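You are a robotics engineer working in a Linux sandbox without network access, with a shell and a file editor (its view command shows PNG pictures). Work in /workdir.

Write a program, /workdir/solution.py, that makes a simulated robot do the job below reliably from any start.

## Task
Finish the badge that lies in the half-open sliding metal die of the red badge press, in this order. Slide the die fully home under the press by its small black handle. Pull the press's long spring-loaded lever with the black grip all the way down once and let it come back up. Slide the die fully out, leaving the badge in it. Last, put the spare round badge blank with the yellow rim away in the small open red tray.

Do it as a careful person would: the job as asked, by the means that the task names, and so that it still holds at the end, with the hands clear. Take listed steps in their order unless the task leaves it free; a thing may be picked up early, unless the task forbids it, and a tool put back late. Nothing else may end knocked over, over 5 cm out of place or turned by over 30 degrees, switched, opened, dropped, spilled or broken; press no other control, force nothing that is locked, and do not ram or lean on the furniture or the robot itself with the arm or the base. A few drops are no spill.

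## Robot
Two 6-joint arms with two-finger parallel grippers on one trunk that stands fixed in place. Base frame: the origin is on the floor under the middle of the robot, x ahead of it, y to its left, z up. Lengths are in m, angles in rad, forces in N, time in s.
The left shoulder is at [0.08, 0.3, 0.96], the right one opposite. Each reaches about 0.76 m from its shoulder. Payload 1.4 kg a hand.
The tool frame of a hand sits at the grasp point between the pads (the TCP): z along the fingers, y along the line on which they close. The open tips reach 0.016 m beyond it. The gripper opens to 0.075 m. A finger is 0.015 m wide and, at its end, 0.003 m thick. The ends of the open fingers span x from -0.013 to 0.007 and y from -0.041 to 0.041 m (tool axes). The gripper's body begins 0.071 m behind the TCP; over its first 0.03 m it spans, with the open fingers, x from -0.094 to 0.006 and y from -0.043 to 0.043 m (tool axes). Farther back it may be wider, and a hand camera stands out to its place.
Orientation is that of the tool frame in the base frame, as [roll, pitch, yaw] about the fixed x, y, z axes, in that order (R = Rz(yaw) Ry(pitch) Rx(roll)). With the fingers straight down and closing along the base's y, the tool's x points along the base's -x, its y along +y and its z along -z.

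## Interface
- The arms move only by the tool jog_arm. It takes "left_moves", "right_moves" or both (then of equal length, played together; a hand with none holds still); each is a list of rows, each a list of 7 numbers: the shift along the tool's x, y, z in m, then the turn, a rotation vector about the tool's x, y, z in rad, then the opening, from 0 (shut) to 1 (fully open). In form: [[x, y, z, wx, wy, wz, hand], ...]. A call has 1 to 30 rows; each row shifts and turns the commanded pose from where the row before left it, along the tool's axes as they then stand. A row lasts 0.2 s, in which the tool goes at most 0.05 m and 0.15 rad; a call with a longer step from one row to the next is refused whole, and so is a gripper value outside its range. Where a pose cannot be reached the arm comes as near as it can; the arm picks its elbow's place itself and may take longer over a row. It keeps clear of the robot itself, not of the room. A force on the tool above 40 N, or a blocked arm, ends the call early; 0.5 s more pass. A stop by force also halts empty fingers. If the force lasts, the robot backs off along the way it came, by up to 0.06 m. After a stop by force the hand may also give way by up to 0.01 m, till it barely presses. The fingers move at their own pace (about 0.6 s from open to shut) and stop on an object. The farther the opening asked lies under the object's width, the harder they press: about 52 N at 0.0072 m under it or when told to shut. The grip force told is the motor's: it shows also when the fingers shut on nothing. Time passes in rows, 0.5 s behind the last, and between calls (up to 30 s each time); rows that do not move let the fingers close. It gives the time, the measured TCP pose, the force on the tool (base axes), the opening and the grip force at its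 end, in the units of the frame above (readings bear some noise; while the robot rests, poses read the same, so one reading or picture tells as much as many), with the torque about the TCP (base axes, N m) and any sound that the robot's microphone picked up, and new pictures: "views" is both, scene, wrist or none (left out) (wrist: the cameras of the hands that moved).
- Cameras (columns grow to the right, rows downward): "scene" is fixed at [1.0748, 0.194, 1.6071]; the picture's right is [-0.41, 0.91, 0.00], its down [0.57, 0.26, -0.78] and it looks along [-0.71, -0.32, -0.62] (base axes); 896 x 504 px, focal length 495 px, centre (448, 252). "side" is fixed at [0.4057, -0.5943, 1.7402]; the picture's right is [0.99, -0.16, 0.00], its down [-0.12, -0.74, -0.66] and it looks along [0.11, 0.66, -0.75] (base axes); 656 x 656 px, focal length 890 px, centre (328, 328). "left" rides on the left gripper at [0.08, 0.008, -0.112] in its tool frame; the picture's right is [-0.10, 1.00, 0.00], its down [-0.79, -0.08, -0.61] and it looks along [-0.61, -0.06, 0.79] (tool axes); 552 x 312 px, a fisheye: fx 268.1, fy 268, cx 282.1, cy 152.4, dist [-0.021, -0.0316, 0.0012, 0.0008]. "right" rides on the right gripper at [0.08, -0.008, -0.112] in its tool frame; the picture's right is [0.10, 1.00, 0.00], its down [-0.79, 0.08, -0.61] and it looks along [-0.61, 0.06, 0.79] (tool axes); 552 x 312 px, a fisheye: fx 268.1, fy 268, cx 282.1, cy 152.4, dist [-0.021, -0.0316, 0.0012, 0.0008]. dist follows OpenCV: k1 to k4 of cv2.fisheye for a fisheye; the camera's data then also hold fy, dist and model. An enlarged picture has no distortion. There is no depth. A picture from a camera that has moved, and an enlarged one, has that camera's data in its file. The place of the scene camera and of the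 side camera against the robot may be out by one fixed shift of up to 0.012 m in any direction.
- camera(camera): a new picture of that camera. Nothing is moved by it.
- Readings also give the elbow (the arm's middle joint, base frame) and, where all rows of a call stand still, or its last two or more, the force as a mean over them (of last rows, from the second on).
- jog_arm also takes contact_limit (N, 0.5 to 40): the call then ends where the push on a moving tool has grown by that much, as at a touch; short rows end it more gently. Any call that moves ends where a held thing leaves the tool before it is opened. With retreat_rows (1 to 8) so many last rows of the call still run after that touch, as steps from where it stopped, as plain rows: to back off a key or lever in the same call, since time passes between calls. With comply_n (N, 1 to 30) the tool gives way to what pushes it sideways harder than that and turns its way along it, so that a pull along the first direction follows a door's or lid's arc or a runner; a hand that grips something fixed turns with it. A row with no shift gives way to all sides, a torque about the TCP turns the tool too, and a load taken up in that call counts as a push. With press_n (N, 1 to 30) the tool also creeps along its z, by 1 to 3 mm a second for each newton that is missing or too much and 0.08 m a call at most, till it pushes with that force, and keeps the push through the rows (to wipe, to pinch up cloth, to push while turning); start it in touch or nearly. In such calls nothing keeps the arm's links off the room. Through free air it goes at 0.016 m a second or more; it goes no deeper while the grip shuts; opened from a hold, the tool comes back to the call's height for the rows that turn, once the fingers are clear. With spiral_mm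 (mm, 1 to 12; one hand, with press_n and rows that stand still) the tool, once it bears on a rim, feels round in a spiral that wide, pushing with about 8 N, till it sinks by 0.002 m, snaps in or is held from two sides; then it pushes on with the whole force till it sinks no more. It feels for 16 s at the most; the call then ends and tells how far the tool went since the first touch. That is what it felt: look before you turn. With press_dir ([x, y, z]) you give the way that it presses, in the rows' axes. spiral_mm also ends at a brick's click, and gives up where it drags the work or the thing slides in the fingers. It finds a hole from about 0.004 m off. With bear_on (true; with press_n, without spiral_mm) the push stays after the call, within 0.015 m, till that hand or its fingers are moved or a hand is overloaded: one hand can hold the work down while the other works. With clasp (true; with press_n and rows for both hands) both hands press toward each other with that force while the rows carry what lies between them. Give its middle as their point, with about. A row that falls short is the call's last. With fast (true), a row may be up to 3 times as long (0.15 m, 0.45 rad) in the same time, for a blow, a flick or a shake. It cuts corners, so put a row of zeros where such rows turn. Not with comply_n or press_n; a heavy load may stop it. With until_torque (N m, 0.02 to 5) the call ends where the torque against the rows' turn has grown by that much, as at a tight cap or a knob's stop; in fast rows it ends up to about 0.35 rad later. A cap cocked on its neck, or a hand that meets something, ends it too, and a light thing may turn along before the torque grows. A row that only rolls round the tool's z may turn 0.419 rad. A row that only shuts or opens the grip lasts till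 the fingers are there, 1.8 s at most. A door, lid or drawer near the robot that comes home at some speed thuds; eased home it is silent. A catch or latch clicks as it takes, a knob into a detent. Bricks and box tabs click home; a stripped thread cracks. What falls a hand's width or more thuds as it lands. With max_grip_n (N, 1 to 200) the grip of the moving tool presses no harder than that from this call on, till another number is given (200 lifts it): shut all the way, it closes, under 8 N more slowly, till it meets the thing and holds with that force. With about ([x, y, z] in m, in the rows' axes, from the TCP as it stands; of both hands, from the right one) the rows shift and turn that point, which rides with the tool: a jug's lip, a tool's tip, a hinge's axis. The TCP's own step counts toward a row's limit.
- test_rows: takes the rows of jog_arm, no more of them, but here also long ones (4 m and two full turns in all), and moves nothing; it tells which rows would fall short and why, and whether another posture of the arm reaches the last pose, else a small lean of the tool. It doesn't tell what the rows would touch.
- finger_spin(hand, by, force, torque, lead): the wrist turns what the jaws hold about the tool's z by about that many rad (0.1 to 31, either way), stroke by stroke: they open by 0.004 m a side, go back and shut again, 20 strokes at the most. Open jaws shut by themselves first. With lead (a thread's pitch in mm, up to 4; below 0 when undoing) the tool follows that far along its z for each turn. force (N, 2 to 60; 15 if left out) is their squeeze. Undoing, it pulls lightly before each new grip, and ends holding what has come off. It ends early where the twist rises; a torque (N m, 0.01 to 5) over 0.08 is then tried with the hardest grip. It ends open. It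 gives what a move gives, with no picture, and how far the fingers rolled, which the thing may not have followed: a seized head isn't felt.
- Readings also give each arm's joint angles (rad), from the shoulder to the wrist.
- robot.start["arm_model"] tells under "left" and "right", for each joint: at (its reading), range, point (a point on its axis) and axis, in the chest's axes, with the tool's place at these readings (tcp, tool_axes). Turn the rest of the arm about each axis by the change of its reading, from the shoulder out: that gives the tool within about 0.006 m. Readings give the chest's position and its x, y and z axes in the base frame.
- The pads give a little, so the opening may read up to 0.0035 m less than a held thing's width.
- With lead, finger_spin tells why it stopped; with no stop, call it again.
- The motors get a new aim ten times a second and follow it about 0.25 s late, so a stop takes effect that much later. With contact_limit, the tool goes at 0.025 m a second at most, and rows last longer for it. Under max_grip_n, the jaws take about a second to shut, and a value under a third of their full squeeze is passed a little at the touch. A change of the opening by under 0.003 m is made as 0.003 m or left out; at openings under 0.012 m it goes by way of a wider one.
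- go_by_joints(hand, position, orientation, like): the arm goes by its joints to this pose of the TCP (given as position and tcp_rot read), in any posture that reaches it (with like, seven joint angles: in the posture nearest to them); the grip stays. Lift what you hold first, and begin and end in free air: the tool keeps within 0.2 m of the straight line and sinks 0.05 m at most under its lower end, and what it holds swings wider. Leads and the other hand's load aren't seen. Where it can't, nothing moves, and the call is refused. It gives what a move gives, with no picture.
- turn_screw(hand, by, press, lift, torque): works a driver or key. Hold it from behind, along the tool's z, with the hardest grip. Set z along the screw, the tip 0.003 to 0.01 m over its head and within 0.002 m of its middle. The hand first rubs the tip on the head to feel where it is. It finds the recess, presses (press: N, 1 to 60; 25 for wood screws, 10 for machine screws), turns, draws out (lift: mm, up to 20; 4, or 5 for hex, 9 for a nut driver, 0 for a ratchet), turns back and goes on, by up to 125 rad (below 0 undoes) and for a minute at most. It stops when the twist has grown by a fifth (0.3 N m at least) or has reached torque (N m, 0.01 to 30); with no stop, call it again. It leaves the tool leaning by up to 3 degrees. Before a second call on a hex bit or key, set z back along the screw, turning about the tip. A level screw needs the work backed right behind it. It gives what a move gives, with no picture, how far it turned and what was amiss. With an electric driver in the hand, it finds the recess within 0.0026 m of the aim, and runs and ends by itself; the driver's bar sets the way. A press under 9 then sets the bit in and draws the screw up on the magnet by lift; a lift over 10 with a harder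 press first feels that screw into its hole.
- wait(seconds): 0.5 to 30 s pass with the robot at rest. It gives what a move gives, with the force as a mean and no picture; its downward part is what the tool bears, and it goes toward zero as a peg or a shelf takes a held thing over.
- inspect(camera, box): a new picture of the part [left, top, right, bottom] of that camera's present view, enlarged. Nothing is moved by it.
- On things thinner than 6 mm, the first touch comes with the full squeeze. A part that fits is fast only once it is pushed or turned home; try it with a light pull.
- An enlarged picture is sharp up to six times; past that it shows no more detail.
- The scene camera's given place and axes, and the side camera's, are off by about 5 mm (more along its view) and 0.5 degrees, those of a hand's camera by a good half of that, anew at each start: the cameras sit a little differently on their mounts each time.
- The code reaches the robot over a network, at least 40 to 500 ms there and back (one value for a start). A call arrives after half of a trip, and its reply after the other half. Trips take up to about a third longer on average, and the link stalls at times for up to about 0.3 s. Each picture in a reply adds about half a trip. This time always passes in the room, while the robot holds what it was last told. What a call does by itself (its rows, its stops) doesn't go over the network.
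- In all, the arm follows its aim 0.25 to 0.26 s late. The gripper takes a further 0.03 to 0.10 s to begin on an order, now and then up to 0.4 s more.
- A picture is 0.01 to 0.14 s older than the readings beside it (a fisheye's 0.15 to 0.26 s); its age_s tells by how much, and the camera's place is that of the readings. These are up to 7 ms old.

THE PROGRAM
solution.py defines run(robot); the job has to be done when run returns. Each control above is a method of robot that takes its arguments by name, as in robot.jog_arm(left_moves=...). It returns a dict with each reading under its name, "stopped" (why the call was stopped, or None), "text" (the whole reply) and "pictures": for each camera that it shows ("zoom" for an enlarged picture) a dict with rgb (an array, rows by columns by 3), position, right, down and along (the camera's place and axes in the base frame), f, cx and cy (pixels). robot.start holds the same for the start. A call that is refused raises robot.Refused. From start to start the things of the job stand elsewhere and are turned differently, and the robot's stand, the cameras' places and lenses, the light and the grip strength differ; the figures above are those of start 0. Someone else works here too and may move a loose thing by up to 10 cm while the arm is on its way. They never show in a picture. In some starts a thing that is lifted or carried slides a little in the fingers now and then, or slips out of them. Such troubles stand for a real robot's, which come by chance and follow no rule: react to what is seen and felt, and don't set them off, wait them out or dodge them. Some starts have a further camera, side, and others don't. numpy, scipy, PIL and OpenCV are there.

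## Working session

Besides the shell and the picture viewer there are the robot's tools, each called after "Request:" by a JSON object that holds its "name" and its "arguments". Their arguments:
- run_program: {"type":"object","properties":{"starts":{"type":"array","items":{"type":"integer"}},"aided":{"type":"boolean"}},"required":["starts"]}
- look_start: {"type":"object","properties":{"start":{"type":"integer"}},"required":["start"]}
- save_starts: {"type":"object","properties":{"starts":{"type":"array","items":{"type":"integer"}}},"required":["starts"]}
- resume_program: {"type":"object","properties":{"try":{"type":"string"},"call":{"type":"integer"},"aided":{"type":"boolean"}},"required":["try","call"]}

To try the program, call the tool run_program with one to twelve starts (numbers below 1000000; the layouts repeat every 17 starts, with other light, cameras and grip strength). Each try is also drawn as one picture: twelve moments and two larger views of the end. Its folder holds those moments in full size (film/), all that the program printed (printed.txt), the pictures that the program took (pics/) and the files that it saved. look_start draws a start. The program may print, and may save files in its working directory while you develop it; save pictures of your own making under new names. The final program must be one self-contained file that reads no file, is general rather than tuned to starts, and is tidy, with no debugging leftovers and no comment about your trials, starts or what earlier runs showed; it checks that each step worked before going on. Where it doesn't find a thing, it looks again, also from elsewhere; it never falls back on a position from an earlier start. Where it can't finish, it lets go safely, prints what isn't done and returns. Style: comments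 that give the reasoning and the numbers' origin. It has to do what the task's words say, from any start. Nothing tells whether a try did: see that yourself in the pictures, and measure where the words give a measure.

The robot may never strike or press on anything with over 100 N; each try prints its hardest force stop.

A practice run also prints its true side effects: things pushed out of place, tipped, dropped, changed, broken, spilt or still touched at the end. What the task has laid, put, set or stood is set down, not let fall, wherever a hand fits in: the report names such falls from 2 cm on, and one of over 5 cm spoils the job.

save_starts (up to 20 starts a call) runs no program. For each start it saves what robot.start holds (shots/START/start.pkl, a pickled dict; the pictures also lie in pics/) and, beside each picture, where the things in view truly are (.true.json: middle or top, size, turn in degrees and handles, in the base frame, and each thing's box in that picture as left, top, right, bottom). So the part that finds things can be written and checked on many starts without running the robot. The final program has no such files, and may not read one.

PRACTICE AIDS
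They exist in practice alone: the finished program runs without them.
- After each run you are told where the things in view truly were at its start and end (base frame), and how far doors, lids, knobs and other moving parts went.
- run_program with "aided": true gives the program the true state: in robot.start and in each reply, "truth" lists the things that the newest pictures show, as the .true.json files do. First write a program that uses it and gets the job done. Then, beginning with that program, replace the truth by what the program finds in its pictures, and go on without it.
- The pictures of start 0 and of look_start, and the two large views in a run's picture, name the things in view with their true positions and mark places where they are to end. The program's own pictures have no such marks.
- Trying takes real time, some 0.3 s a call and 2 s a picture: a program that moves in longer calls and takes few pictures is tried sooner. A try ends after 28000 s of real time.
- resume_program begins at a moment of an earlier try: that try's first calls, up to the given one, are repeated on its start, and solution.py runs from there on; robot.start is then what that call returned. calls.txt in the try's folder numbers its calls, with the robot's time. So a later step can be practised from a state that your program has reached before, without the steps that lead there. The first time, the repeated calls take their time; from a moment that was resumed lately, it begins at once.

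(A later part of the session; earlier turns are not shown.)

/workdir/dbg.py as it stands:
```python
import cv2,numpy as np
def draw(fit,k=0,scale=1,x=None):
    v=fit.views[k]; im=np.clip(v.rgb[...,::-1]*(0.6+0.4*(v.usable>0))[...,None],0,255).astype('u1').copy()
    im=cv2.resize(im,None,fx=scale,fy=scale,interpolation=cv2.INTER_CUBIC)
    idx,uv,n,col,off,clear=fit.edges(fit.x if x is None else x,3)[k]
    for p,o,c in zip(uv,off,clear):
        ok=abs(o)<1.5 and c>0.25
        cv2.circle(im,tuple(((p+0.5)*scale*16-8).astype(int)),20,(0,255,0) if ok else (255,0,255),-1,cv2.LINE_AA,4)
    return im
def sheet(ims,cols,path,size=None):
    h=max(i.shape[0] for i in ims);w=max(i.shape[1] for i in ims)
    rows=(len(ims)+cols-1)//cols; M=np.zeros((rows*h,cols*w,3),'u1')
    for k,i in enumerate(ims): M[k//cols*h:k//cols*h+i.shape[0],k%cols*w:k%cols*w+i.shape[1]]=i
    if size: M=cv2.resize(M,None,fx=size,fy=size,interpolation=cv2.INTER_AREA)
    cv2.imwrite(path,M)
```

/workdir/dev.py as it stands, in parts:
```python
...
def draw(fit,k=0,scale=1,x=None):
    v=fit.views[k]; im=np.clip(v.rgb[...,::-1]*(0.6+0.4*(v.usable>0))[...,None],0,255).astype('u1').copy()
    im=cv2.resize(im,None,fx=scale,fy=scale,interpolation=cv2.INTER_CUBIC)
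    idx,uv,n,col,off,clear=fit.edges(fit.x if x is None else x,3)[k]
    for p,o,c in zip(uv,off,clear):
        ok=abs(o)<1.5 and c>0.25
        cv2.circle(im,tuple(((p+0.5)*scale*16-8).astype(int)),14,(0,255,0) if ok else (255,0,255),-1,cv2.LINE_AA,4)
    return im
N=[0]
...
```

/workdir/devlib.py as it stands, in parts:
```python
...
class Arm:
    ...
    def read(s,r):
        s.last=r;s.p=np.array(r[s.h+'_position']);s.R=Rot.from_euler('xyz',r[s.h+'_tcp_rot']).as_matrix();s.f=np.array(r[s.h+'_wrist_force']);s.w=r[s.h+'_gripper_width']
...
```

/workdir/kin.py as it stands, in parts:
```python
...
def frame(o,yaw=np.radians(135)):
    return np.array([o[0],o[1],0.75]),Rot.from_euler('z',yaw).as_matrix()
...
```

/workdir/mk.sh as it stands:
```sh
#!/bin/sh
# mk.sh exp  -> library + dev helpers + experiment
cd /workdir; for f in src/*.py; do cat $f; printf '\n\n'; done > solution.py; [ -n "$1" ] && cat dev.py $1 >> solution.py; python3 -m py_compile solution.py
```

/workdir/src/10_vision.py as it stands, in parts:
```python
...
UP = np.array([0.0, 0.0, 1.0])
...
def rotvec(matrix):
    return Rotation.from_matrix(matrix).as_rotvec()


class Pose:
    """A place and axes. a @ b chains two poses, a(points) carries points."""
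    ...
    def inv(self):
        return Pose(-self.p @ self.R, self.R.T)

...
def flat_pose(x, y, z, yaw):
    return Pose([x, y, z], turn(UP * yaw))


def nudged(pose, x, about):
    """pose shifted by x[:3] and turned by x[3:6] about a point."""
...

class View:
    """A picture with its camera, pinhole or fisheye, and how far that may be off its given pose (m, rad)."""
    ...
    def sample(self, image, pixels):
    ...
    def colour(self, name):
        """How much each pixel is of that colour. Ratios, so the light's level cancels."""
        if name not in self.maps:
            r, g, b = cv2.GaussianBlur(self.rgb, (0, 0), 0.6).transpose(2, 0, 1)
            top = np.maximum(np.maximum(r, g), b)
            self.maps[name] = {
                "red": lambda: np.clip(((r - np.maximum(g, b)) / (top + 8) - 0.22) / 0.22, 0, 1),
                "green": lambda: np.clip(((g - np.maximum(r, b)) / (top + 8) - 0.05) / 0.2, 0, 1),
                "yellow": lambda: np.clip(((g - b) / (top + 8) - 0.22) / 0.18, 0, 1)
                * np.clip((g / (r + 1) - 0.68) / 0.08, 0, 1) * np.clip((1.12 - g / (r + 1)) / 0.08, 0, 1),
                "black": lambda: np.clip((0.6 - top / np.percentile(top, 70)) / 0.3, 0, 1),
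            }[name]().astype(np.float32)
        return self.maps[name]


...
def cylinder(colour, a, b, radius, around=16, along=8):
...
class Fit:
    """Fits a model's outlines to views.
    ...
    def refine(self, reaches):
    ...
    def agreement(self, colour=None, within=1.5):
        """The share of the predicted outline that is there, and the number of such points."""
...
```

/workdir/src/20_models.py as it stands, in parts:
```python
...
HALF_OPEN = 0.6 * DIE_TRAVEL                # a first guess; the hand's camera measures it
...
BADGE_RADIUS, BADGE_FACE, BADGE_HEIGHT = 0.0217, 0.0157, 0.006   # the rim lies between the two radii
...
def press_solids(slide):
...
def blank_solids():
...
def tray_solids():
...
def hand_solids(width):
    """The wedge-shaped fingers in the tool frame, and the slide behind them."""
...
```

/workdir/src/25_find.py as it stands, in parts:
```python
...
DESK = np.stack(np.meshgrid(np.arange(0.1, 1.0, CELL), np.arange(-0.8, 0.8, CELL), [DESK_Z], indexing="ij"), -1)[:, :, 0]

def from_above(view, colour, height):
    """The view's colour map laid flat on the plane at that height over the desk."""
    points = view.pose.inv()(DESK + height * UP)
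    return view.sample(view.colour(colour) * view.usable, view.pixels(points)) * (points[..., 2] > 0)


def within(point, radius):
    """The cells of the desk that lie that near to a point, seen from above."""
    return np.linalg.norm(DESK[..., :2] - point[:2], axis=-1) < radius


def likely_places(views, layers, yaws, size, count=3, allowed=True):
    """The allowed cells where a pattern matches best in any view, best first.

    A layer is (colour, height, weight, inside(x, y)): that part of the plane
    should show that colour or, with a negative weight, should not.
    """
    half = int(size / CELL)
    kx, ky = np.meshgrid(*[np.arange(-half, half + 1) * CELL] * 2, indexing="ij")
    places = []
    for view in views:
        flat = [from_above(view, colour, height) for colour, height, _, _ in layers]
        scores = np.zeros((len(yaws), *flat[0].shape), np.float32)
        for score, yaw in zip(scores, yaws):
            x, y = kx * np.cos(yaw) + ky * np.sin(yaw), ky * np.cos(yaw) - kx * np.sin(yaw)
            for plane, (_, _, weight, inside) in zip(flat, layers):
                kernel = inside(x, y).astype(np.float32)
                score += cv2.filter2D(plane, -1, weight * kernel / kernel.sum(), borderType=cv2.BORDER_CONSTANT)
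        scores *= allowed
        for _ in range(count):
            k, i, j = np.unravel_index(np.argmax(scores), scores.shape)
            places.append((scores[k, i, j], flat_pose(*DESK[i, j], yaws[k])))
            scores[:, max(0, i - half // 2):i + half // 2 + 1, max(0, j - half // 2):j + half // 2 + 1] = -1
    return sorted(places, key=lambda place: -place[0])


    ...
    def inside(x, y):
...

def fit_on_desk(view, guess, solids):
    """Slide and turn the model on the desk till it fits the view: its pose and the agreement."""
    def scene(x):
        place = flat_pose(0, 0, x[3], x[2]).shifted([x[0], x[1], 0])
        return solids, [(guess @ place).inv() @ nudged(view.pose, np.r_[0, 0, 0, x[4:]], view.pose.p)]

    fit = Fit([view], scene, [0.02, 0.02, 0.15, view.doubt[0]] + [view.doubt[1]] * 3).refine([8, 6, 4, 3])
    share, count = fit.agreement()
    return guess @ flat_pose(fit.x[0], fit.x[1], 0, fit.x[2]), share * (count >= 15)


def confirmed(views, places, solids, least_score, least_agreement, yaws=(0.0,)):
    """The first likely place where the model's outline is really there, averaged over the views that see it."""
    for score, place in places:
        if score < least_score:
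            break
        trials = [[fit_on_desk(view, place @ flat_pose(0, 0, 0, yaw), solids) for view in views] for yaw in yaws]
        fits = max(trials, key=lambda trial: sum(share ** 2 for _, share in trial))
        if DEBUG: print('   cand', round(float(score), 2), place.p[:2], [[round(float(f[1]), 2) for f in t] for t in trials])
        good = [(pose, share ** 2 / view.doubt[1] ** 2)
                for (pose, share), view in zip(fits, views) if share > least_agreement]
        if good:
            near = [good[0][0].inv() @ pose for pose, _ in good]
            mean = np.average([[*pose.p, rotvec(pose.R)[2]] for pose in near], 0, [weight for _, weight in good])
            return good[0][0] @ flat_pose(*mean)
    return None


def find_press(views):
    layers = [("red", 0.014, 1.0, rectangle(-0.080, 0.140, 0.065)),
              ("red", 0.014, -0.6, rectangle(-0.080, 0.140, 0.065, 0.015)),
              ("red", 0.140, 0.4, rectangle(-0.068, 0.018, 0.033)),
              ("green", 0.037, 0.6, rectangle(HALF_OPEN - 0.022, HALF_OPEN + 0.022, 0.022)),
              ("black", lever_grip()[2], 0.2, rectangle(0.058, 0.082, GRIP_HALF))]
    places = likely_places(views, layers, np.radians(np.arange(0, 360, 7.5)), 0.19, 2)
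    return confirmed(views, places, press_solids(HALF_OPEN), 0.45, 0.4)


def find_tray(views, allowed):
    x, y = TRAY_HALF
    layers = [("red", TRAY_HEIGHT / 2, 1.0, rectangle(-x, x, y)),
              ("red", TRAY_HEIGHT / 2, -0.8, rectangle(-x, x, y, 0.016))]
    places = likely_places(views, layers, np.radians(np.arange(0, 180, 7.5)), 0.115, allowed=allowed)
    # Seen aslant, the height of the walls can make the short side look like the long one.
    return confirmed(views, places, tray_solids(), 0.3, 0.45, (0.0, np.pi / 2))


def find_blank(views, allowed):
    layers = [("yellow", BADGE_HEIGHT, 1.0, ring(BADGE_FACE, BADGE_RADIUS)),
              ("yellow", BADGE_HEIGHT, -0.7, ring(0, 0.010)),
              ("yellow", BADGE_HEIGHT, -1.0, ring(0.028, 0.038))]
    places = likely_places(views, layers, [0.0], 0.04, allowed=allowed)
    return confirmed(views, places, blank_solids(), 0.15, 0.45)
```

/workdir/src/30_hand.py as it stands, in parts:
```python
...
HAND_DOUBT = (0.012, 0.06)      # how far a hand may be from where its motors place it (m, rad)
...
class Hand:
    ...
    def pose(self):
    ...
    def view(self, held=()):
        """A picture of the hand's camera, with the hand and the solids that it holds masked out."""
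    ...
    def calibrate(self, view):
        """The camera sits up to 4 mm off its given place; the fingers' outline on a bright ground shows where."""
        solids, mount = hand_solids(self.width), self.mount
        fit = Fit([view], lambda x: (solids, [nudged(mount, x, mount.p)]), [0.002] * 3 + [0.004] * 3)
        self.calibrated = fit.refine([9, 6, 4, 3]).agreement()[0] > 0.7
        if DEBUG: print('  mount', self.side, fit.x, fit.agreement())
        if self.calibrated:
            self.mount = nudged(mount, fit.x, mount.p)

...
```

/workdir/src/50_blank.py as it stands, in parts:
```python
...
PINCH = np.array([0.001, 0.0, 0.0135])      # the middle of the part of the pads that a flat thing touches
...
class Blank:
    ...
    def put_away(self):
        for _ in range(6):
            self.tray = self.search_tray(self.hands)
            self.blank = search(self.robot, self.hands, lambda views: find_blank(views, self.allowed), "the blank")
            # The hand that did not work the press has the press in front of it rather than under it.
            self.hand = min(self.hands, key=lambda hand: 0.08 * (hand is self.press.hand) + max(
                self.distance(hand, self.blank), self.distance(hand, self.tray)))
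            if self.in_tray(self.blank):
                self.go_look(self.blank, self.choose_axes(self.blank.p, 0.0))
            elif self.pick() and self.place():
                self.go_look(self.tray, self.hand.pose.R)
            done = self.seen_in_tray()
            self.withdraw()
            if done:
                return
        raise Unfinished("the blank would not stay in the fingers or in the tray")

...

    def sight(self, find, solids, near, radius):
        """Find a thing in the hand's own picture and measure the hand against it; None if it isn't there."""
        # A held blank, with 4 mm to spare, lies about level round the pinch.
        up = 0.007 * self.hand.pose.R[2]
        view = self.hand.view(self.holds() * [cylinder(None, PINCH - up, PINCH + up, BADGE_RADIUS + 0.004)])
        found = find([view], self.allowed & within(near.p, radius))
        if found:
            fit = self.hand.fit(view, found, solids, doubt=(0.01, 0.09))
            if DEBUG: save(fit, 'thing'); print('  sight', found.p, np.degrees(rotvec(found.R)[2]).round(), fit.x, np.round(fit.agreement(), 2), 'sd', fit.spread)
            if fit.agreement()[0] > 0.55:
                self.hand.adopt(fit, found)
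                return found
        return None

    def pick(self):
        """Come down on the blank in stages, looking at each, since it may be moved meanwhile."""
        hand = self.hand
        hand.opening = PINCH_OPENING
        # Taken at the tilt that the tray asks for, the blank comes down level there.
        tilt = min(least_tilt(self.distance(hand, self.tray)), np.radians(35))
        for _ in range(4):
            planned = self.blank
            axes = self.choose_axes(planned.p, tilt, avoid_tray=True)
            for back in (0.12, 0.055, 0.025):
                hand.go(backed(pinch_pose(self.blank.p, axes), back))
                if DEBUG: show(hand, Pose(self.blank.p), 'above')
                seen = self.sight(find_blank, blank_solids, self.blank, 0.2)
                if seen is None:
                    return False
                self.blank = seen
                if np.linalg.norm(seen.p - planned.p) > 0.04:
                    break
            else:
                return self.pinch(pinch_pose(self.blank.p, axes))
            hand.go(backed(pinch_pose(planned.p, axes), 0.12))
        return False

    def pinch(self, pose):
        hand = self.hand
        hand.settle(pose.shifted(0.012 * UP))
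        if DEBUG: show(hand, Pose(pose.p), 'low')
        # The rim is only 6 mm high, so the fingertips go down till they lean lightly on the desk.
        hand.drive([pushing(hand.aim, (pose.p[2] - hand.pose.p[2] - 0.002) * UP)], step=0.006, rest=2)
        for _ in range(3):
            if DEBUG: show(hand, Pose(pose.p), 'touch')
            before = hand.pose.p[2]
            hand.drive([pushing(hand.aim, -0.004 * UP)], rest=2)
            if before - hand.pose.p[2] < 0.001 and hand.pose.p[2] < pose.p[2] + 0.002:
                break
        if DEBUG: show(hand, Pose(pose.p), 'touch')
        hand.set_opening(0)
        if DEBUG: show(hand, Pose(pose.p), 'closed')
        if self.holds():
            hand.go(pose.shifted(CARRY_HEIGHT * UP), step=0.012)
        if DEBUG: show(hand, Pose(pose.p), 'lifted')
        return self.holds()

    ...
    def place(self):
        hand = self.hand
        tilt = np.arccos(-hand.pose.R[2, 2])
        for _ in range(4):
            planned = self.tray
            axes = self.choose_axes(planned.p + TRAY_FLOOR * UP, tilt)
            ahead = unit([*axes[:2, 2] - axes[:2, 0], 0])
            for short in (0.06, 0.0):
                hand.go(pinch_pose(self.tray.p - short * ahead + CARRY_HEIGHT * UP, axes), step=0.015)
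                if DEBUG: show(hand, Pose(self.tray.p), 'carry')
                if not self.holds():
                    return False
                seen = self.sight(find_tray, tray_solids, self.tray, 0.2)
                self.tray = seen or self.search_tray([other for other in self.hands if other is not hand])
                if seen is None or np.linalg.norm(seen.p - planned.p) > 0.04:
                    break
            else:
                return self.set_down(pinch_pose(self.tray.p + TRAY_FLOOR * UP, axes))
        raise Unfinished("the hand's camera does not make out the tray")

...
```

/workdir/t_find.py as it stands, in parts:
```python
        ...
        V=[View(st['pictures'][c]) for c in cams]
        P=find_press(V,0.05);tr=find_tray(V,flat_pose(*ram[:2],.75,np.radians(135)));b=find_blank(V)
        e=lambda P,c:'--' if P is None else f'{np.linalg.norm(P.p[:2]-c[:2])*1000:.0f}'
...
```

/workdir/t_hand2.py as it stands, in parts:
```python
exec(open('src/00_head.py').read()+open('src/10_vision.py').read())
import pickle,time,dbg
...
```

View /workdir/pics/m.png

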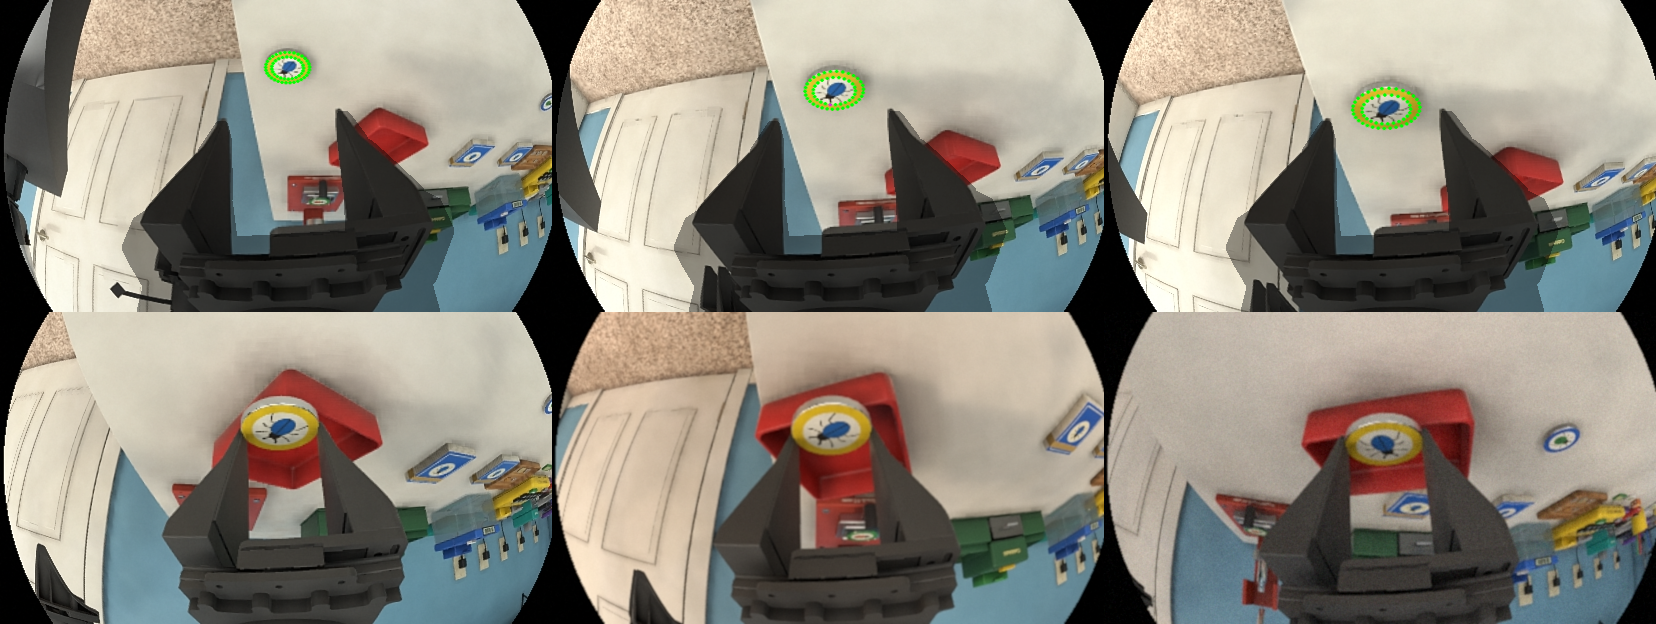

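```bash
cd /workdir && python3 - <<'E'
s=open('src/25_find.py').read()
a=s.index('def from_above');b=s.index('def within')
s=s[:a]+'''def from_above(view, colour, height):
    """The view's colour map laid flat on the plane at that height over the desk, and what it sees of that."""
    points = view.pose.inv()(DESK + height * UP)
    pixels = view.pixels(points)
    seen = (view.sample(view.usable, pixels) * (points[..., 2] > 0)).astype(np.float32)
    return view.sample(view.colour(colour), pixels) * seen, seen


'''+s[b:]
s=s.replace('''*flat[0].shape), np.float32)''','''*DESK.shape[:2]), np.float32)''')
s=s.replace('''            for plane, (_, _, weight, inside) in zip(flat, layers):
                kernel = inside(x, y).astype(np.float32)
                score += cv2.filter2D(plane, -1, weight * kernel / kernel.sum(), borderType=cv2.BORDER_CONSTANT)
''','''            for planes, (_, _, weight, inside) in zip(flat, layers):
                kernel = inside(x, y).astype(np.float32)
                coloured, seen = (cv2.filter2D(plane, -1, kernel / kernel.sum(), borderType=cv2.BORDER_CONSTANT)
                                  for plane in planes)
                # What the hand hides counts neither way, as long as a third is in sight.
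                score += weight * coloured / np.maximum(seen, 0.3)
''')
a=s.index('def fit_on_desk');b=s.index('def find_press')
s=s[:a]+'''def fit_on_desk(view, guess, solids):
    """Slide and turn the model on the desk till it fits the view: its pose and the agreement."""
    def scene(x):
        place = flat_pose(x[0], x[1], x[3], x[2])
        return solids, [(guess @ place).inv() @ nudged(view.pose, np.r_[0, 0, 0, x[4:]], view.pose.p)]

    fit = Fit([view], scene, [0.02, 0.02, 0.15, view.doubt[0]] + [view.doubt[1]] * 3).refine([12, 8, 6, 4, 3])
    share, count = fit.agreement()
    # A short piece of outline fits almost anywhere.
    return guess @ flat_pose(fit.x[0], fit.x[1], 0, fit.x[2]), share * min(1, count / 25)


def confirmed(views, guesses, solids, least_agreement):
    """The guess at which the model's outline is there best, averaged over the views that see it; or None."""
    best, found = 0, None
    for guess in guesses:
        fits = [fit_on_desk(view, guess, solids) for view in views]
        if DEBUG: print('   cand', guess.p[:2], np.degrees(rotvec(guess.R)[2]).round(), [round(float(f[1]), 2) for f in fits])
        good = [(guess.inv() @ pose, share ** 3) for pose, share in fits if share > least_agreement]
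        weights = [weight for _, weight in good]
        if sum(weights) > best:
            mean = np.average([[*pose.p, rotvec(pose.R)[2]] for pose, _ in good], 0, weights)
            best, found = sum(weights), guess @ flat_pose(*mean)
    return found


'''+s[b:]
s=s.replace('''def likely_places(views, layers, yaws, size, count=3, allowed=True):
    """The allowed cells where a pattern matches best in any view, best first.
''','''def likely_places(views, layers, yaws, size, least_score, allowed=True):
    """The few allowed places in each view where a pattern of that size matches best.
''')
s=s.replace('''        for _ in range(count):
            k, i, j = np.unravel_index(np.argmax(scores), scores.shape)
            places.append((scores[k, i, j], flat_pose(*DESK[i, j], yaws[k])))
''','''        least = max(least_score, 0.6 * scores.max())
        for _ in range(3):
            k, i, j = np.unravel_index(np.argmax(scores), scores.shape)
            if scores[k, i, j] > least:
                places.append(flat_pose(*DESK[i, j], yaws[k]))
''')
s=s.replace("    return sorted(places, key=lambda place: -place[0])","    return places")
s=s.replace('''7.5)), 0.19, 2)
    return confirmed(views, places, press_solids(HALF_OPEN), 0.45, 0.4)''','''7.5)), 0.19, 0.45)
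    return confirmed(views, places, press_solids(HALF_OPEN), 0.4)''')
s=s.replace('def find_tray(views, allowed):','def find_tray(views, allowed, expected=()):').replace('def find_blank(views, allowed):','def find_blank(views, allowed, expected=()):')
s=s.replace('''0.115, allowed=allowed)
    # Seen aslant, the height of the walls can make the short side look like the long one.
    return confirmed(views, places, tray_solids(), 0.3, 0.45, (0.0, np.pi / 2))''','''0.115, 0.35, allowed)
    # Seen aslant, the height of the walls can make the short side look like the long one.
    places += [place @ flat_pose(0, 0, 0, np.pi / 2) for place in places]
    return confirmed(views, [*expected, *places], tray_solids(), 0.55)''')
s=s.replace('''0.04, allowed=allowed)
    return confirmed(views, places, blank_solids(), 0.15, 0.45)''','''0.04, 0.15, allowed)
    return confirmed(views, [*expected, *places], blank_solids(), 0.55)''')
open('src/25_find.py','w').write(s)
s=open('src/10_vision.py').read()
s=s.replace("np.clip((0.6 - top / np.percentile(top, 70)) / 0.3, 0, 1)","np.clip((0.75 - top / np.percentile(top, 70)) / 0.4, 0, 1)")
open('src/10_vision.py','w').write(s)
s=open('src/50_blank.py').read()
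s=s.replace("found = find([view], self.allowed & within(near.p, radius))","if DEBUG: keep(view, near, self)\n        found = find([view], self.allowed & within(near.p, 0.2), [near])")
s=s.replace("def sight(self, find, solids, near, radius):","def sight(self, find, solids, near):").replace("self.blank, 0.2)","self.blank)").replace("self.tray, 0.2)","self.tray)")
s=s.replace("if before - hand.pose.p[2] < 0.001 and hand.pose.p[2] < pose.p[2] + 0.002:","if before - hand.pose.p[2] < 0.001:")
open('src/50_blank.py','w').write(s)
s=open('dev.py').read()
s+='''
import builtins
def print(*a):
    with open('log.txt','a') as f: f.write(' '.join(map(str,a)).replace('np.float64','')+'\\n')
    if str(a[0]).startswith(('Done','Not')): builtins.print(*a)
def keep(view,near,job):
    N[0]+=1
    pickle.dump(dict(rgb=view.rgb.astype('u1'),usable=view.usable,p=view.pose.p,R=view.pose.R,f=view.f,centre=view.centre,dist=view.dist,near=(near.p,near.R),press=(job.press.frame.p,job.press.frame.R),tcp=(job.hand.pose.p,job.hand.pose.R)),open(f'view_{N[0]:02d}.pkl','wb'))
'''
open('dev.py','w').write(s)
E
cat runs/011_start51/pics/115_left.json | head -50 | tr -d '\n '; echo
cat > t_tray.py <<'E'
import glob,sys,pickle,time,json,re
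from PIL import Image
exec(''.join(open(f).read() for f in sorted(glob.glob('src/[0-5]*.py'))))
np.set_printoptions(precision=4,suppress=True,linewidth=160)
import dbg
DEBUG=True
def load(f,doubt=HAND_DOUBT):
    d=json.load(open(f.replace('.png','.json')));d['rgb']=np.array(Image.open(f).convert('RGB'));return View(d,doubt)
ims=[]
for r in sorted(glob.glob('runs/011*')):
    v0=load(r+'/pics/000_left.png');s=int(r.split('start')[1])
    mount=Pose([0.3971,0.3019,0.8848],Rotation.from_euler('xyz',[-3.135,0.002,-3.138]).as_matrix()).inv()@v0.pose
    fs=sorted(glob.glob(r+'/pics/*_left.png'))
    v=load(fs[1]);sol=hand_solids(0.064)
    fit=Fit([v],lambda x:(sol,[nudged(mount,x,mount.p)]),[0.003]*3+[0.006]*3).refine([9,6,4,3]);print(r,fit.x,fit.agreement());ims.append(dbg.draw(fit))
    mount=nudged(mount,fit.x,mount.p)
    v=load(fs[-1]);up=0.007*(v.pose@mount.inv()).R[2]
    for solid in [*hand_solids(0.042),cylinder(None,PINCH-up,PINCH+up,BADGE_RADIUS+0.004)]:
        cv2.fillConvexPoly(v.usable,cv2.convexHull(np.clip(v.pixels(mount.inv()(solid.points)),-5e3,5e3).astype(np.int32)),0)
    v.usable=cv2.erode(v.usable,np.ones((6,6)))
    m=re.findall(r'found the tray \[(.*?)\] (\S+)',open(r+'/printed.txt').read())[-1]
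    near=flat_pose(*map(float,m[0].split()),np.radians(float(m[1])))
    t=time.time();T=find_tray([v],within(near.p,0.2),[near]);print('  ->',near.p,m[1][:5],T and (T.p,np.degrees(rotvec(T.R)[2])),time.time()-t)
dbg.sheet(ims,3,'pics/m.png')
E
python3 t_tray.py
```

```text
{"position":[0.378,0.1227,0.8779],"right":[0.5915,0.8008,0.0944],"down":[0.3057,-0.3311,0.8927],"along":[0.7461,-0.4991,-0.4407],"f":268.1,"cx":282.1,"cy":152.4,"fy":268.0,"dist":[-0.021,-0.0316,0.0012,0.0008],"model":"fisheye","age_s":0.223}
runs/011_start51 [ 0.0008  0.0014 -0.0049 -0.0007 -0.0007  0.    ] (np.float64(0.7692307692307693), 60)
   cand [0.5337 0.0198] 110.0 [1.0]
   cand [0.568 0.02 ] 98.0 [1.0]
   cand [ 0.576 -0.04 ] 82.0 [0.05]
   cand [0.568 0.02 ] -173.0 [0.54]
   cand [ 0.576 -0.04 ] 172.0 [0.06]
  -> [0.5337 0.0198 0.75  ] 110.1 (array([0.548 , 0.0153, 0.75  ]), np.float64(107.12832745927822)) 0.4424619674682617
runs/011_start52 [-0.0008  0.0073  0.0033 -0.0021  0.0004 -0.004 ] (np.float64(0.7777777777777778), 63)
   cand [0.571  0.0919] 102.0 [0.93]
   cand [0.588 0.108] 7.0 [0.82]
   cand [0.652 0.092] 135.0 [0.11]
   cand [0.628 0.032] 38.0 [0.22]
   cand [0.588 0.108] 98.0 [0.98]
   cand [0.652 0.092] -135.0 [0.09]
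   cand [0.628 0.032] 127.0 [0.05]
  -> [0.571  0.0919 0.75  ] 101.5 (array([0.5836, 0.1027, 0.75  ]), np.float64(99.57974851674929)) 0.4686851501464844
runs/011_start53 [-0.0021  0.0012  0.0054 -0.0012  0.0007 -0.0001] (np.float64(0.6951219512195121), 57)
   cand [ 0.4989 -0.0178] 141.0 [0.65]
   cand [ 0.48 -0.02] 135.0 [0.65]
   cand [ 0.572 -0.056] 38.0 [0.08]
   cand [ 0.536 -0.116] 90.0 [0.01]
   cand [ 0.48 -0.02] -135.0 [0.33]
   cand [ 0.572 -0.056] 127.0 [0.05]
   cand [ 0.536 -0.116] 180.0 [0.0]
  -> [ 0.4989 -0.0178  0.75  ] 141.0 (array([ 0.4944, -0.0226,  0.75  ]), np.float64(141.49665953610165)) 0.45085859298706055
runs/011_start54 [-0.0007  0.0012 -0.0007  0.0007 -0.0006 -0.0014] (np.float64(0.8354430379746836), 66)
   cand [0.481 0.01 ] 159.0 [0.88]
   cand [0.476 0.016] 158.0 [0.89]
   cand [ 0.56  -0.012] 53.0 [0.17]
   cand [ 0.52  -0.072] 53.0 [0.14]
   cand [0.476 0.016] -113.0 [0.65]
   cand [ 0.56  -0.012] 142.0 [0.2]
   cand [ 0.52  -0.072] 142.0 [0.06]
  -> [0.481 0.01  0.75 ] 159.4 (array([0.49  , 0.0093, 0.75  ]), np.float64(158.31435639880934)) 0.4476139545440674
runs/011_start55 [-0.0023  0.      0.0003  0.0024 -0.001  -0.0016] (np.float64(0.8048780487804879), 66)
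   cand [0.5215 0.0838] 78.0 [0.86]
   cand [0.532 0.08 ] 165.0 [0.67]
   cand [0.532 0.08 ] -105.0 [0.86]
  -> [0.5215 0.0838 0.75  ] 77.63 (array([0.5316, 0.0758, 0.75  ]), np.float64(77.80334830256636)) 0.4260528087615967
runs/011_start56 [ 0.0026  0.0018  0.001  -0.001   0.0021 -0.0005] (np.float64(0.7901234567901234), 64)
   cand [0.5677 0.1265] 74.0 [0.88]
   cand [0.632 0.076] 90.0 [0.4]
   cand [0.568 0.124] 82.0 [0.89]
   cand [0.628 0.136] 173.0 [0.5]
   cand [0.632 0.076] 180.0 [0.21]
   cand [0.568 0.124] 172.0 [0.24]
   cand [0.628 0.136] -98.0 [0.36]
  -> [0.5677 0.1265 0.75  ] 73.70 (array([0.5678, 0.1275, 0.75  ]), np.float64(78.46319345622577)) 0.4565701484680176
```

View /workdir/pics/m.png

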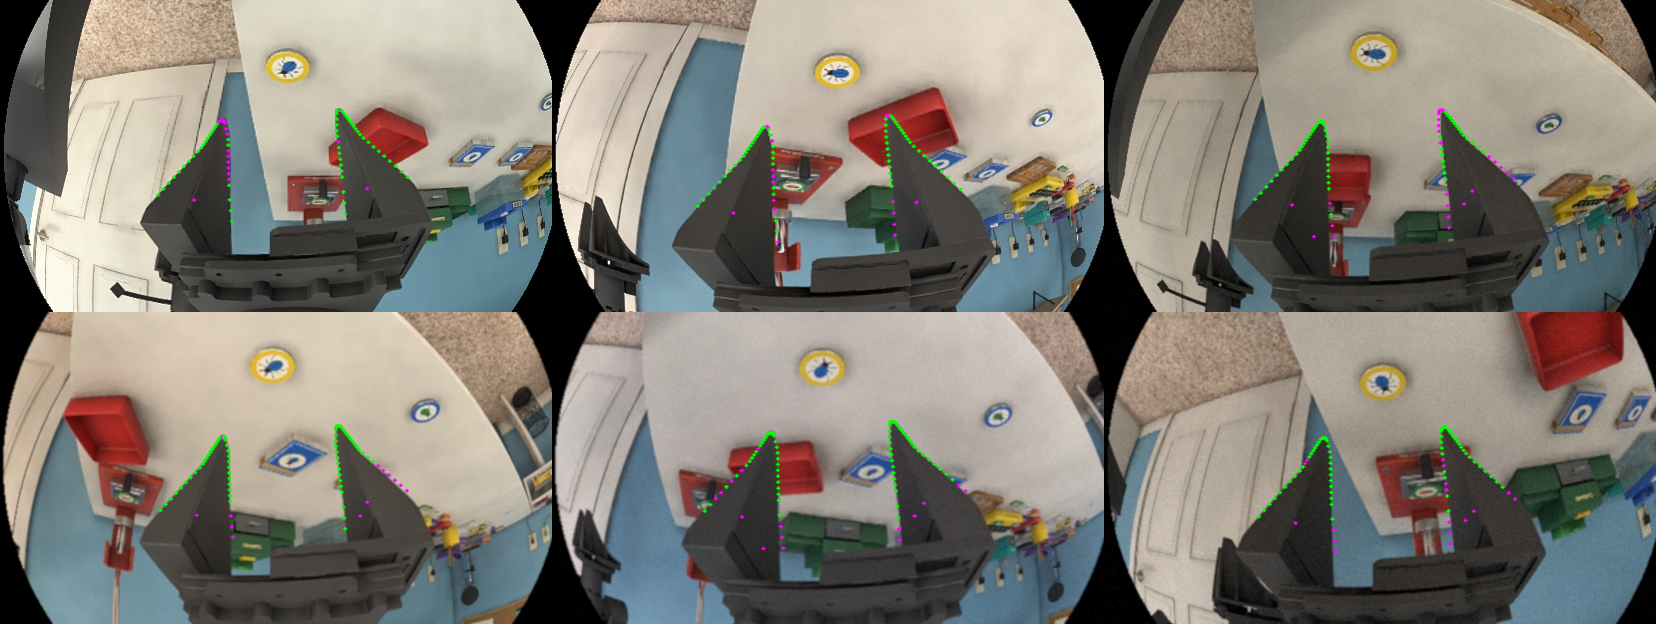

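```bash
cd /workdir && cat > t_cal.py <<'E'
import glob,sys,pickle,time,json,re
from PIL import Image
exec(''.join(open(f).read() for f in sorted(glob.glob('src/[0-5]*.py'))))
np.set_printoptions(precision=1,suppress=True,linewidth=200)
import dbg
def load(f,doubt=HAND_DOUBT):
    d=json.load(open(f.replace('.png','.json')));d['rgb']=np.array(Image.open(f).convert('RGB'));return View(d,doubt)
ims=[]
for r in sorted(glob.glob('runs/011*')):
  for side,y,ws in (('left',0.3019,[0.064]*3),('right',-0.3027,[0.075,0.042,0.042])):
    v0=load(r+f'/pics/000_{side}.png')
    mount=Pose([0.3971,y,0.8848],Rotation.from_euler('xyz',[-3.135,0.002,-3.138]).as_matrix()).inv()@v0.pose
    fs=sorted(glob.glob(r+f'/pics/*_{side}.png'));out=''
    for k,w in enumerate(ws):
        v=load(fs[1+k]);sol=hand_solids(w)
        fit=Fit([v],lambda x:(sol,[nudged(mount,x,mount.p)]),[0.007]*3+[0.008]*3).refine([12,9,6,4,3,3]);out+=f' {fit.x[:3]*1000@mount.R} {fit.x[3:]*1000@mount.R} {fit.agreement()[0]:.2f} |'
        if k==0: ims.append(dbg.draw(fit,scale=2)[150:520,200:900])
    print(r[-2:],side[0],out)
dbg.sheet(ims,3,'pics/m.png',0.75)
E
python3 t_cal.py
```

```text
51 l  [ 1.3  3.3 -8.2] [-2.  -0.3 -1.7] 0.91 | [ 1.3  3.4 -8.2] [-2.  -0.4 -1.8] 0.88 | [ 1.3  3.4 -8.2] [-1.7 -0.4 -1.6] 0.86 |
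51 r  [-0.   1.5 -8. ] [-1.5  0.   0.2] 0.93 | [-0.   1.1 -7.7] [-1.   0.9  0.8] 0.77 | [-0.   0.9 -7.3] [-1.3  1.   1. ] 0.75 |
52 l  [ 7.7 -3.1  4.9] [-0.2  2.3 -0.7] 0.89 | [ 7.7 -3.   4.8] [-0.2  2.6 -0. ] 0.80 | [ 7.7 -3.1  4.9] [-0.1  2.3 -0.3] 0.84 |
52 r  [ 2.   1.1 -0.2] [-1.4  0.7  0.2] 0.86 | [ 2.   1.  -1.9] [-2.3  0.7  0.8] 0.78 | [ 2.   1.  -1.9] [-2.3  1.   0.7] 0.77 |
53 l  [ 1.3 -2.9  7.9] [-0.9 -0.9 -4.2] 0.89 | [ 1.3 -3.1  8.1] [-1.2 -1.1 -4.8] 0.89 | [ 1.3 -3.2  8.2] [-1.3 -1.  -4.8] 0.89 |
53 r  [-2.8 -8.4  7.4] [2.5 0.3 3.2] 0.83 | [-2.8 -8.4  4.5] [0.6 0.8 1.8] 0.76 | [-2.7 -8.4  4.8] [1.  0.5 1.8] 0.75 |
54 l  [ 1.4  0.8 -0.3] [-0.8 -0.7 -2.7] 0.86 | [ 1.5  0.8 -0.3] [-1.  -0.7 -2.9] 0.87 | [ 1.5  0.8 -0.4] [-1.  -0.7 -2.9] 0.87 |
54 r  [0.3 0.2 0.6] [-2.5 -0.   0.1] 0.85 | [ 0.3  0.1 -0.4] [-2.   0.3  0.4] 0.78 | [ 0.3  0.  -0.2] [-1.9  0.2  0.2] 0.76 |
55 l  [0.4 1.5 1.9] [-1.2 -1.9 -5. ] 0.84 | [0.4 1.6 1.7] [-0.9 -2.  -5.8] 0.85 | [0.4 1.7 1.7] [-0.9 -2.3 -6.1] 0.89 |
55 r  [-1.8 -3.4 -4.6] [1.7 0.1 2.1] 0.85 | [-1.7 -3.5 -6. ] [0.4 0.5 1.5] 0.79 | [-1.6 -3.6 -5.8] [0.6 0.2 1.4] 0.74 |
56 l  [ 1.6 -2.9 -0.9] [2.  0.5 0.3] 0.79 | [ 1.6 -2.9 -0.8] [2.1 0.3 0.5] 0.75 | [ 1.6 -2.8 -0.9] [2.1 0.5 1. ] 0.79 |
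56 r  [-1.1  1.6 -4.3] [-0.6 -0.9 -2.4] 0.84 | [-0.7  1.2 -4.7] [-0.4 -1.7 -2.4] 0.77 | [-0.7  1.3 -4.9] [-0.6 -1.5 -2.3] 0.74 |
```

View /workdir/pics/m.png

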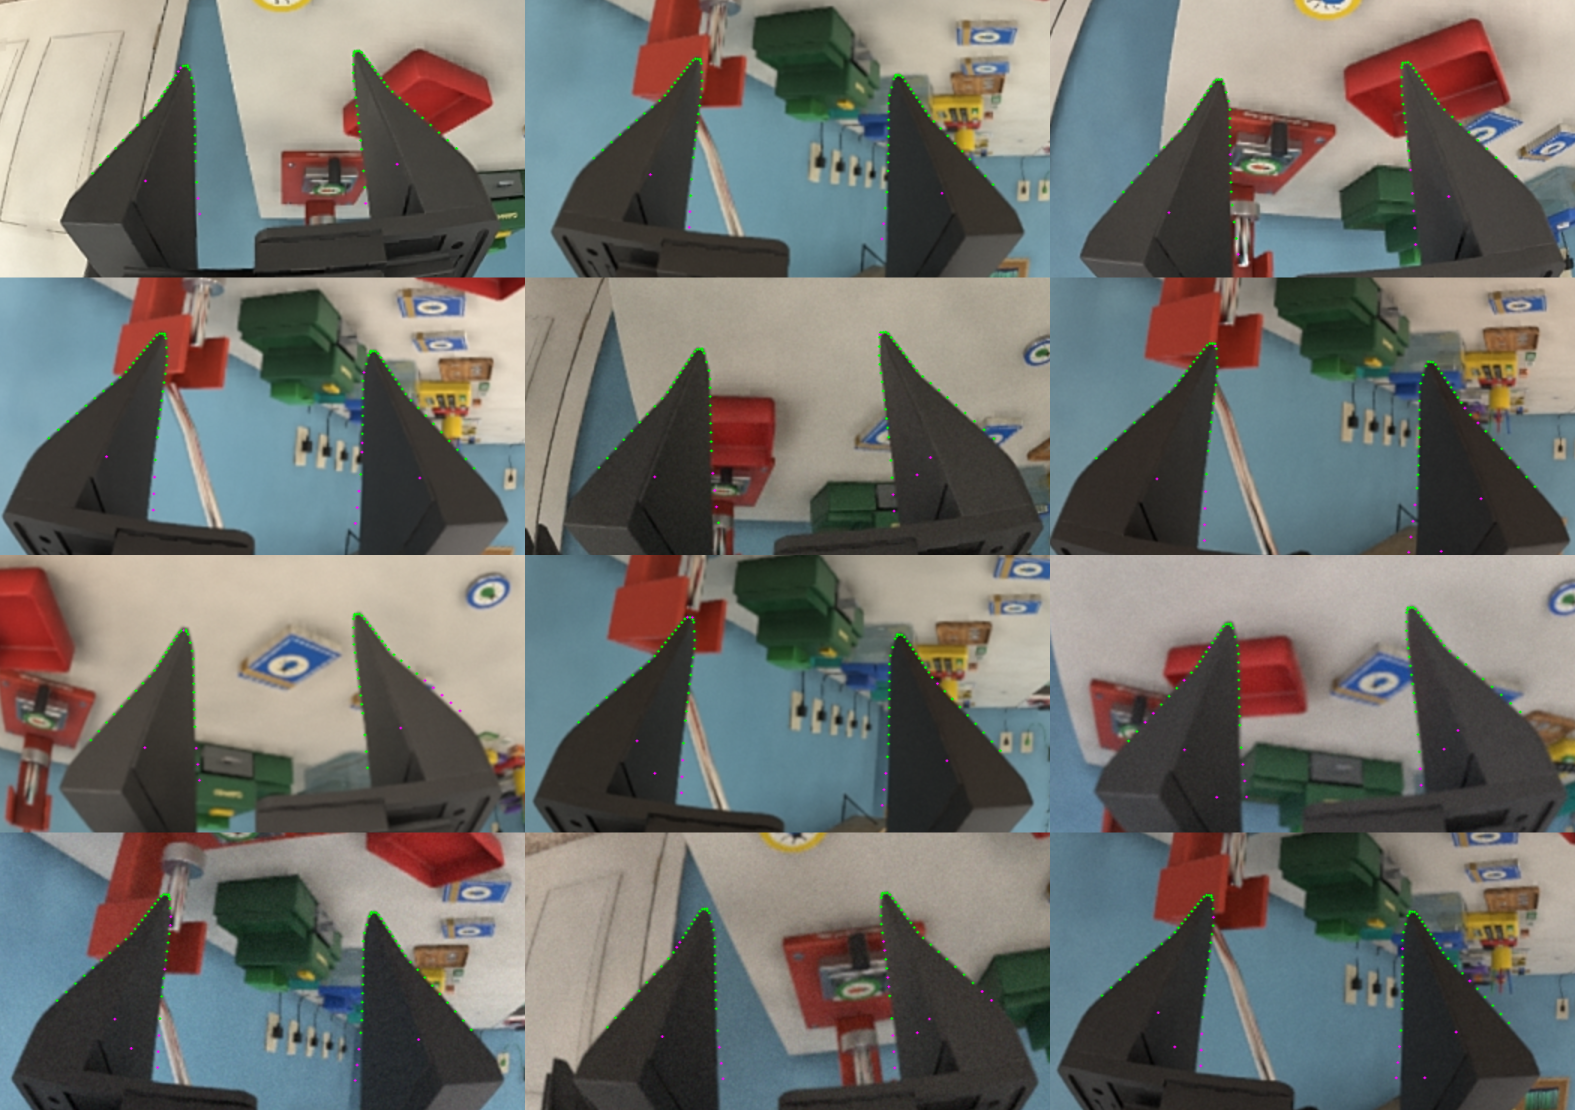

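```bash
cd /workdir && python3 - <<'E'
s=open('src/30_hand.py').read()
s=s.replace("[0.002] * 3 + [0.004] * 3)\n        self.calibrated = fit.refine([9, 6, 4, 3])","[0.007] * 3 + [0.008] * 3)\n        self.calibrated = fit.refine([12, 9, 6, 4, 3, 3])")
s=s.replace("The camera sits up to 4 mm off","The camera sits some millimetres off")
open('src/30_hand.py','w').write(s)
E
./mk.sh exp.py; (python3 t_find.py q $(seq 0 25) > f1.txt 2>&1 &) ; sed -i 's/find_press(V,0.05)/find_press(V)/; s/find_tray(V,flat_pose(\*ram\[:2\],.75,np.radians(135)))/find_tray(V,A)/; s/find_blank(V)/find_blank(V,A)/; s/^    out=\[\];/    F=flat_pose(*ram[:2],.75,np.radians(135));A=(within(np.array([.08,.3]),.72)|within(np.array([.08,-.3]),.72))\&~rectangle(-0.10,0.16,0.085)(*np.moveaxis(F.inv()(DESK),-1,0)[:2])\n    out=[];/' t_find.py; sleep 3; pkill -f t_find; cat t_find.py | tail -12
```

```text
    ram=[t for t in T if t['name']=='press ram'][0]['centre'];tin=[t for t in T if t['name']=='badge tin'][0]
    bl=[t for t in T if t['name']=='badge blank' and t['yaw']!=-45][0]['centre']
    F=flat_pose(*ram[:2],.75,np.radians(135));A=(within(np.array([.08,.3]),.72)|within(np.array([.08,-.3]),.72))&~rectangle(-0.10,0.16,0.085)(*np.moveaxis(F.inv()(DESK),-1,0)[:2])
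    out=[];t0=time.time()
    for cams in (('scene','side'),('scene',),('side',)):
        if not all(c in st['pictures'] for c in cams): out.append('no side');continue
        V=[View(st['pictures'][c]) for c in cams]
        P=find_press(V);tr=find_tray(V,A);b=find_blank(V,A)
        e=lambda P,c:'--' if P is None else f'{np.linalg.norm(P.p[:2]-c[:2])*1000:.0f}'
        y=lambda P,a,m:'--' if P is None else f'{(np.degrees(rotvec(P.R)[2])-a+m/2)%m-m/2:.0f}'
        out.append(f"P {e(P,ram):>2}/{y(P,135,360):>2} T {e(tr,tin['centre']):>2}/{y(tr,tin['yaw'],180):>2} B {e(b,bl):>2}")
    print(s,' | '.join(out),f'{time.time()-t0:.0f}s',flush=True)
```

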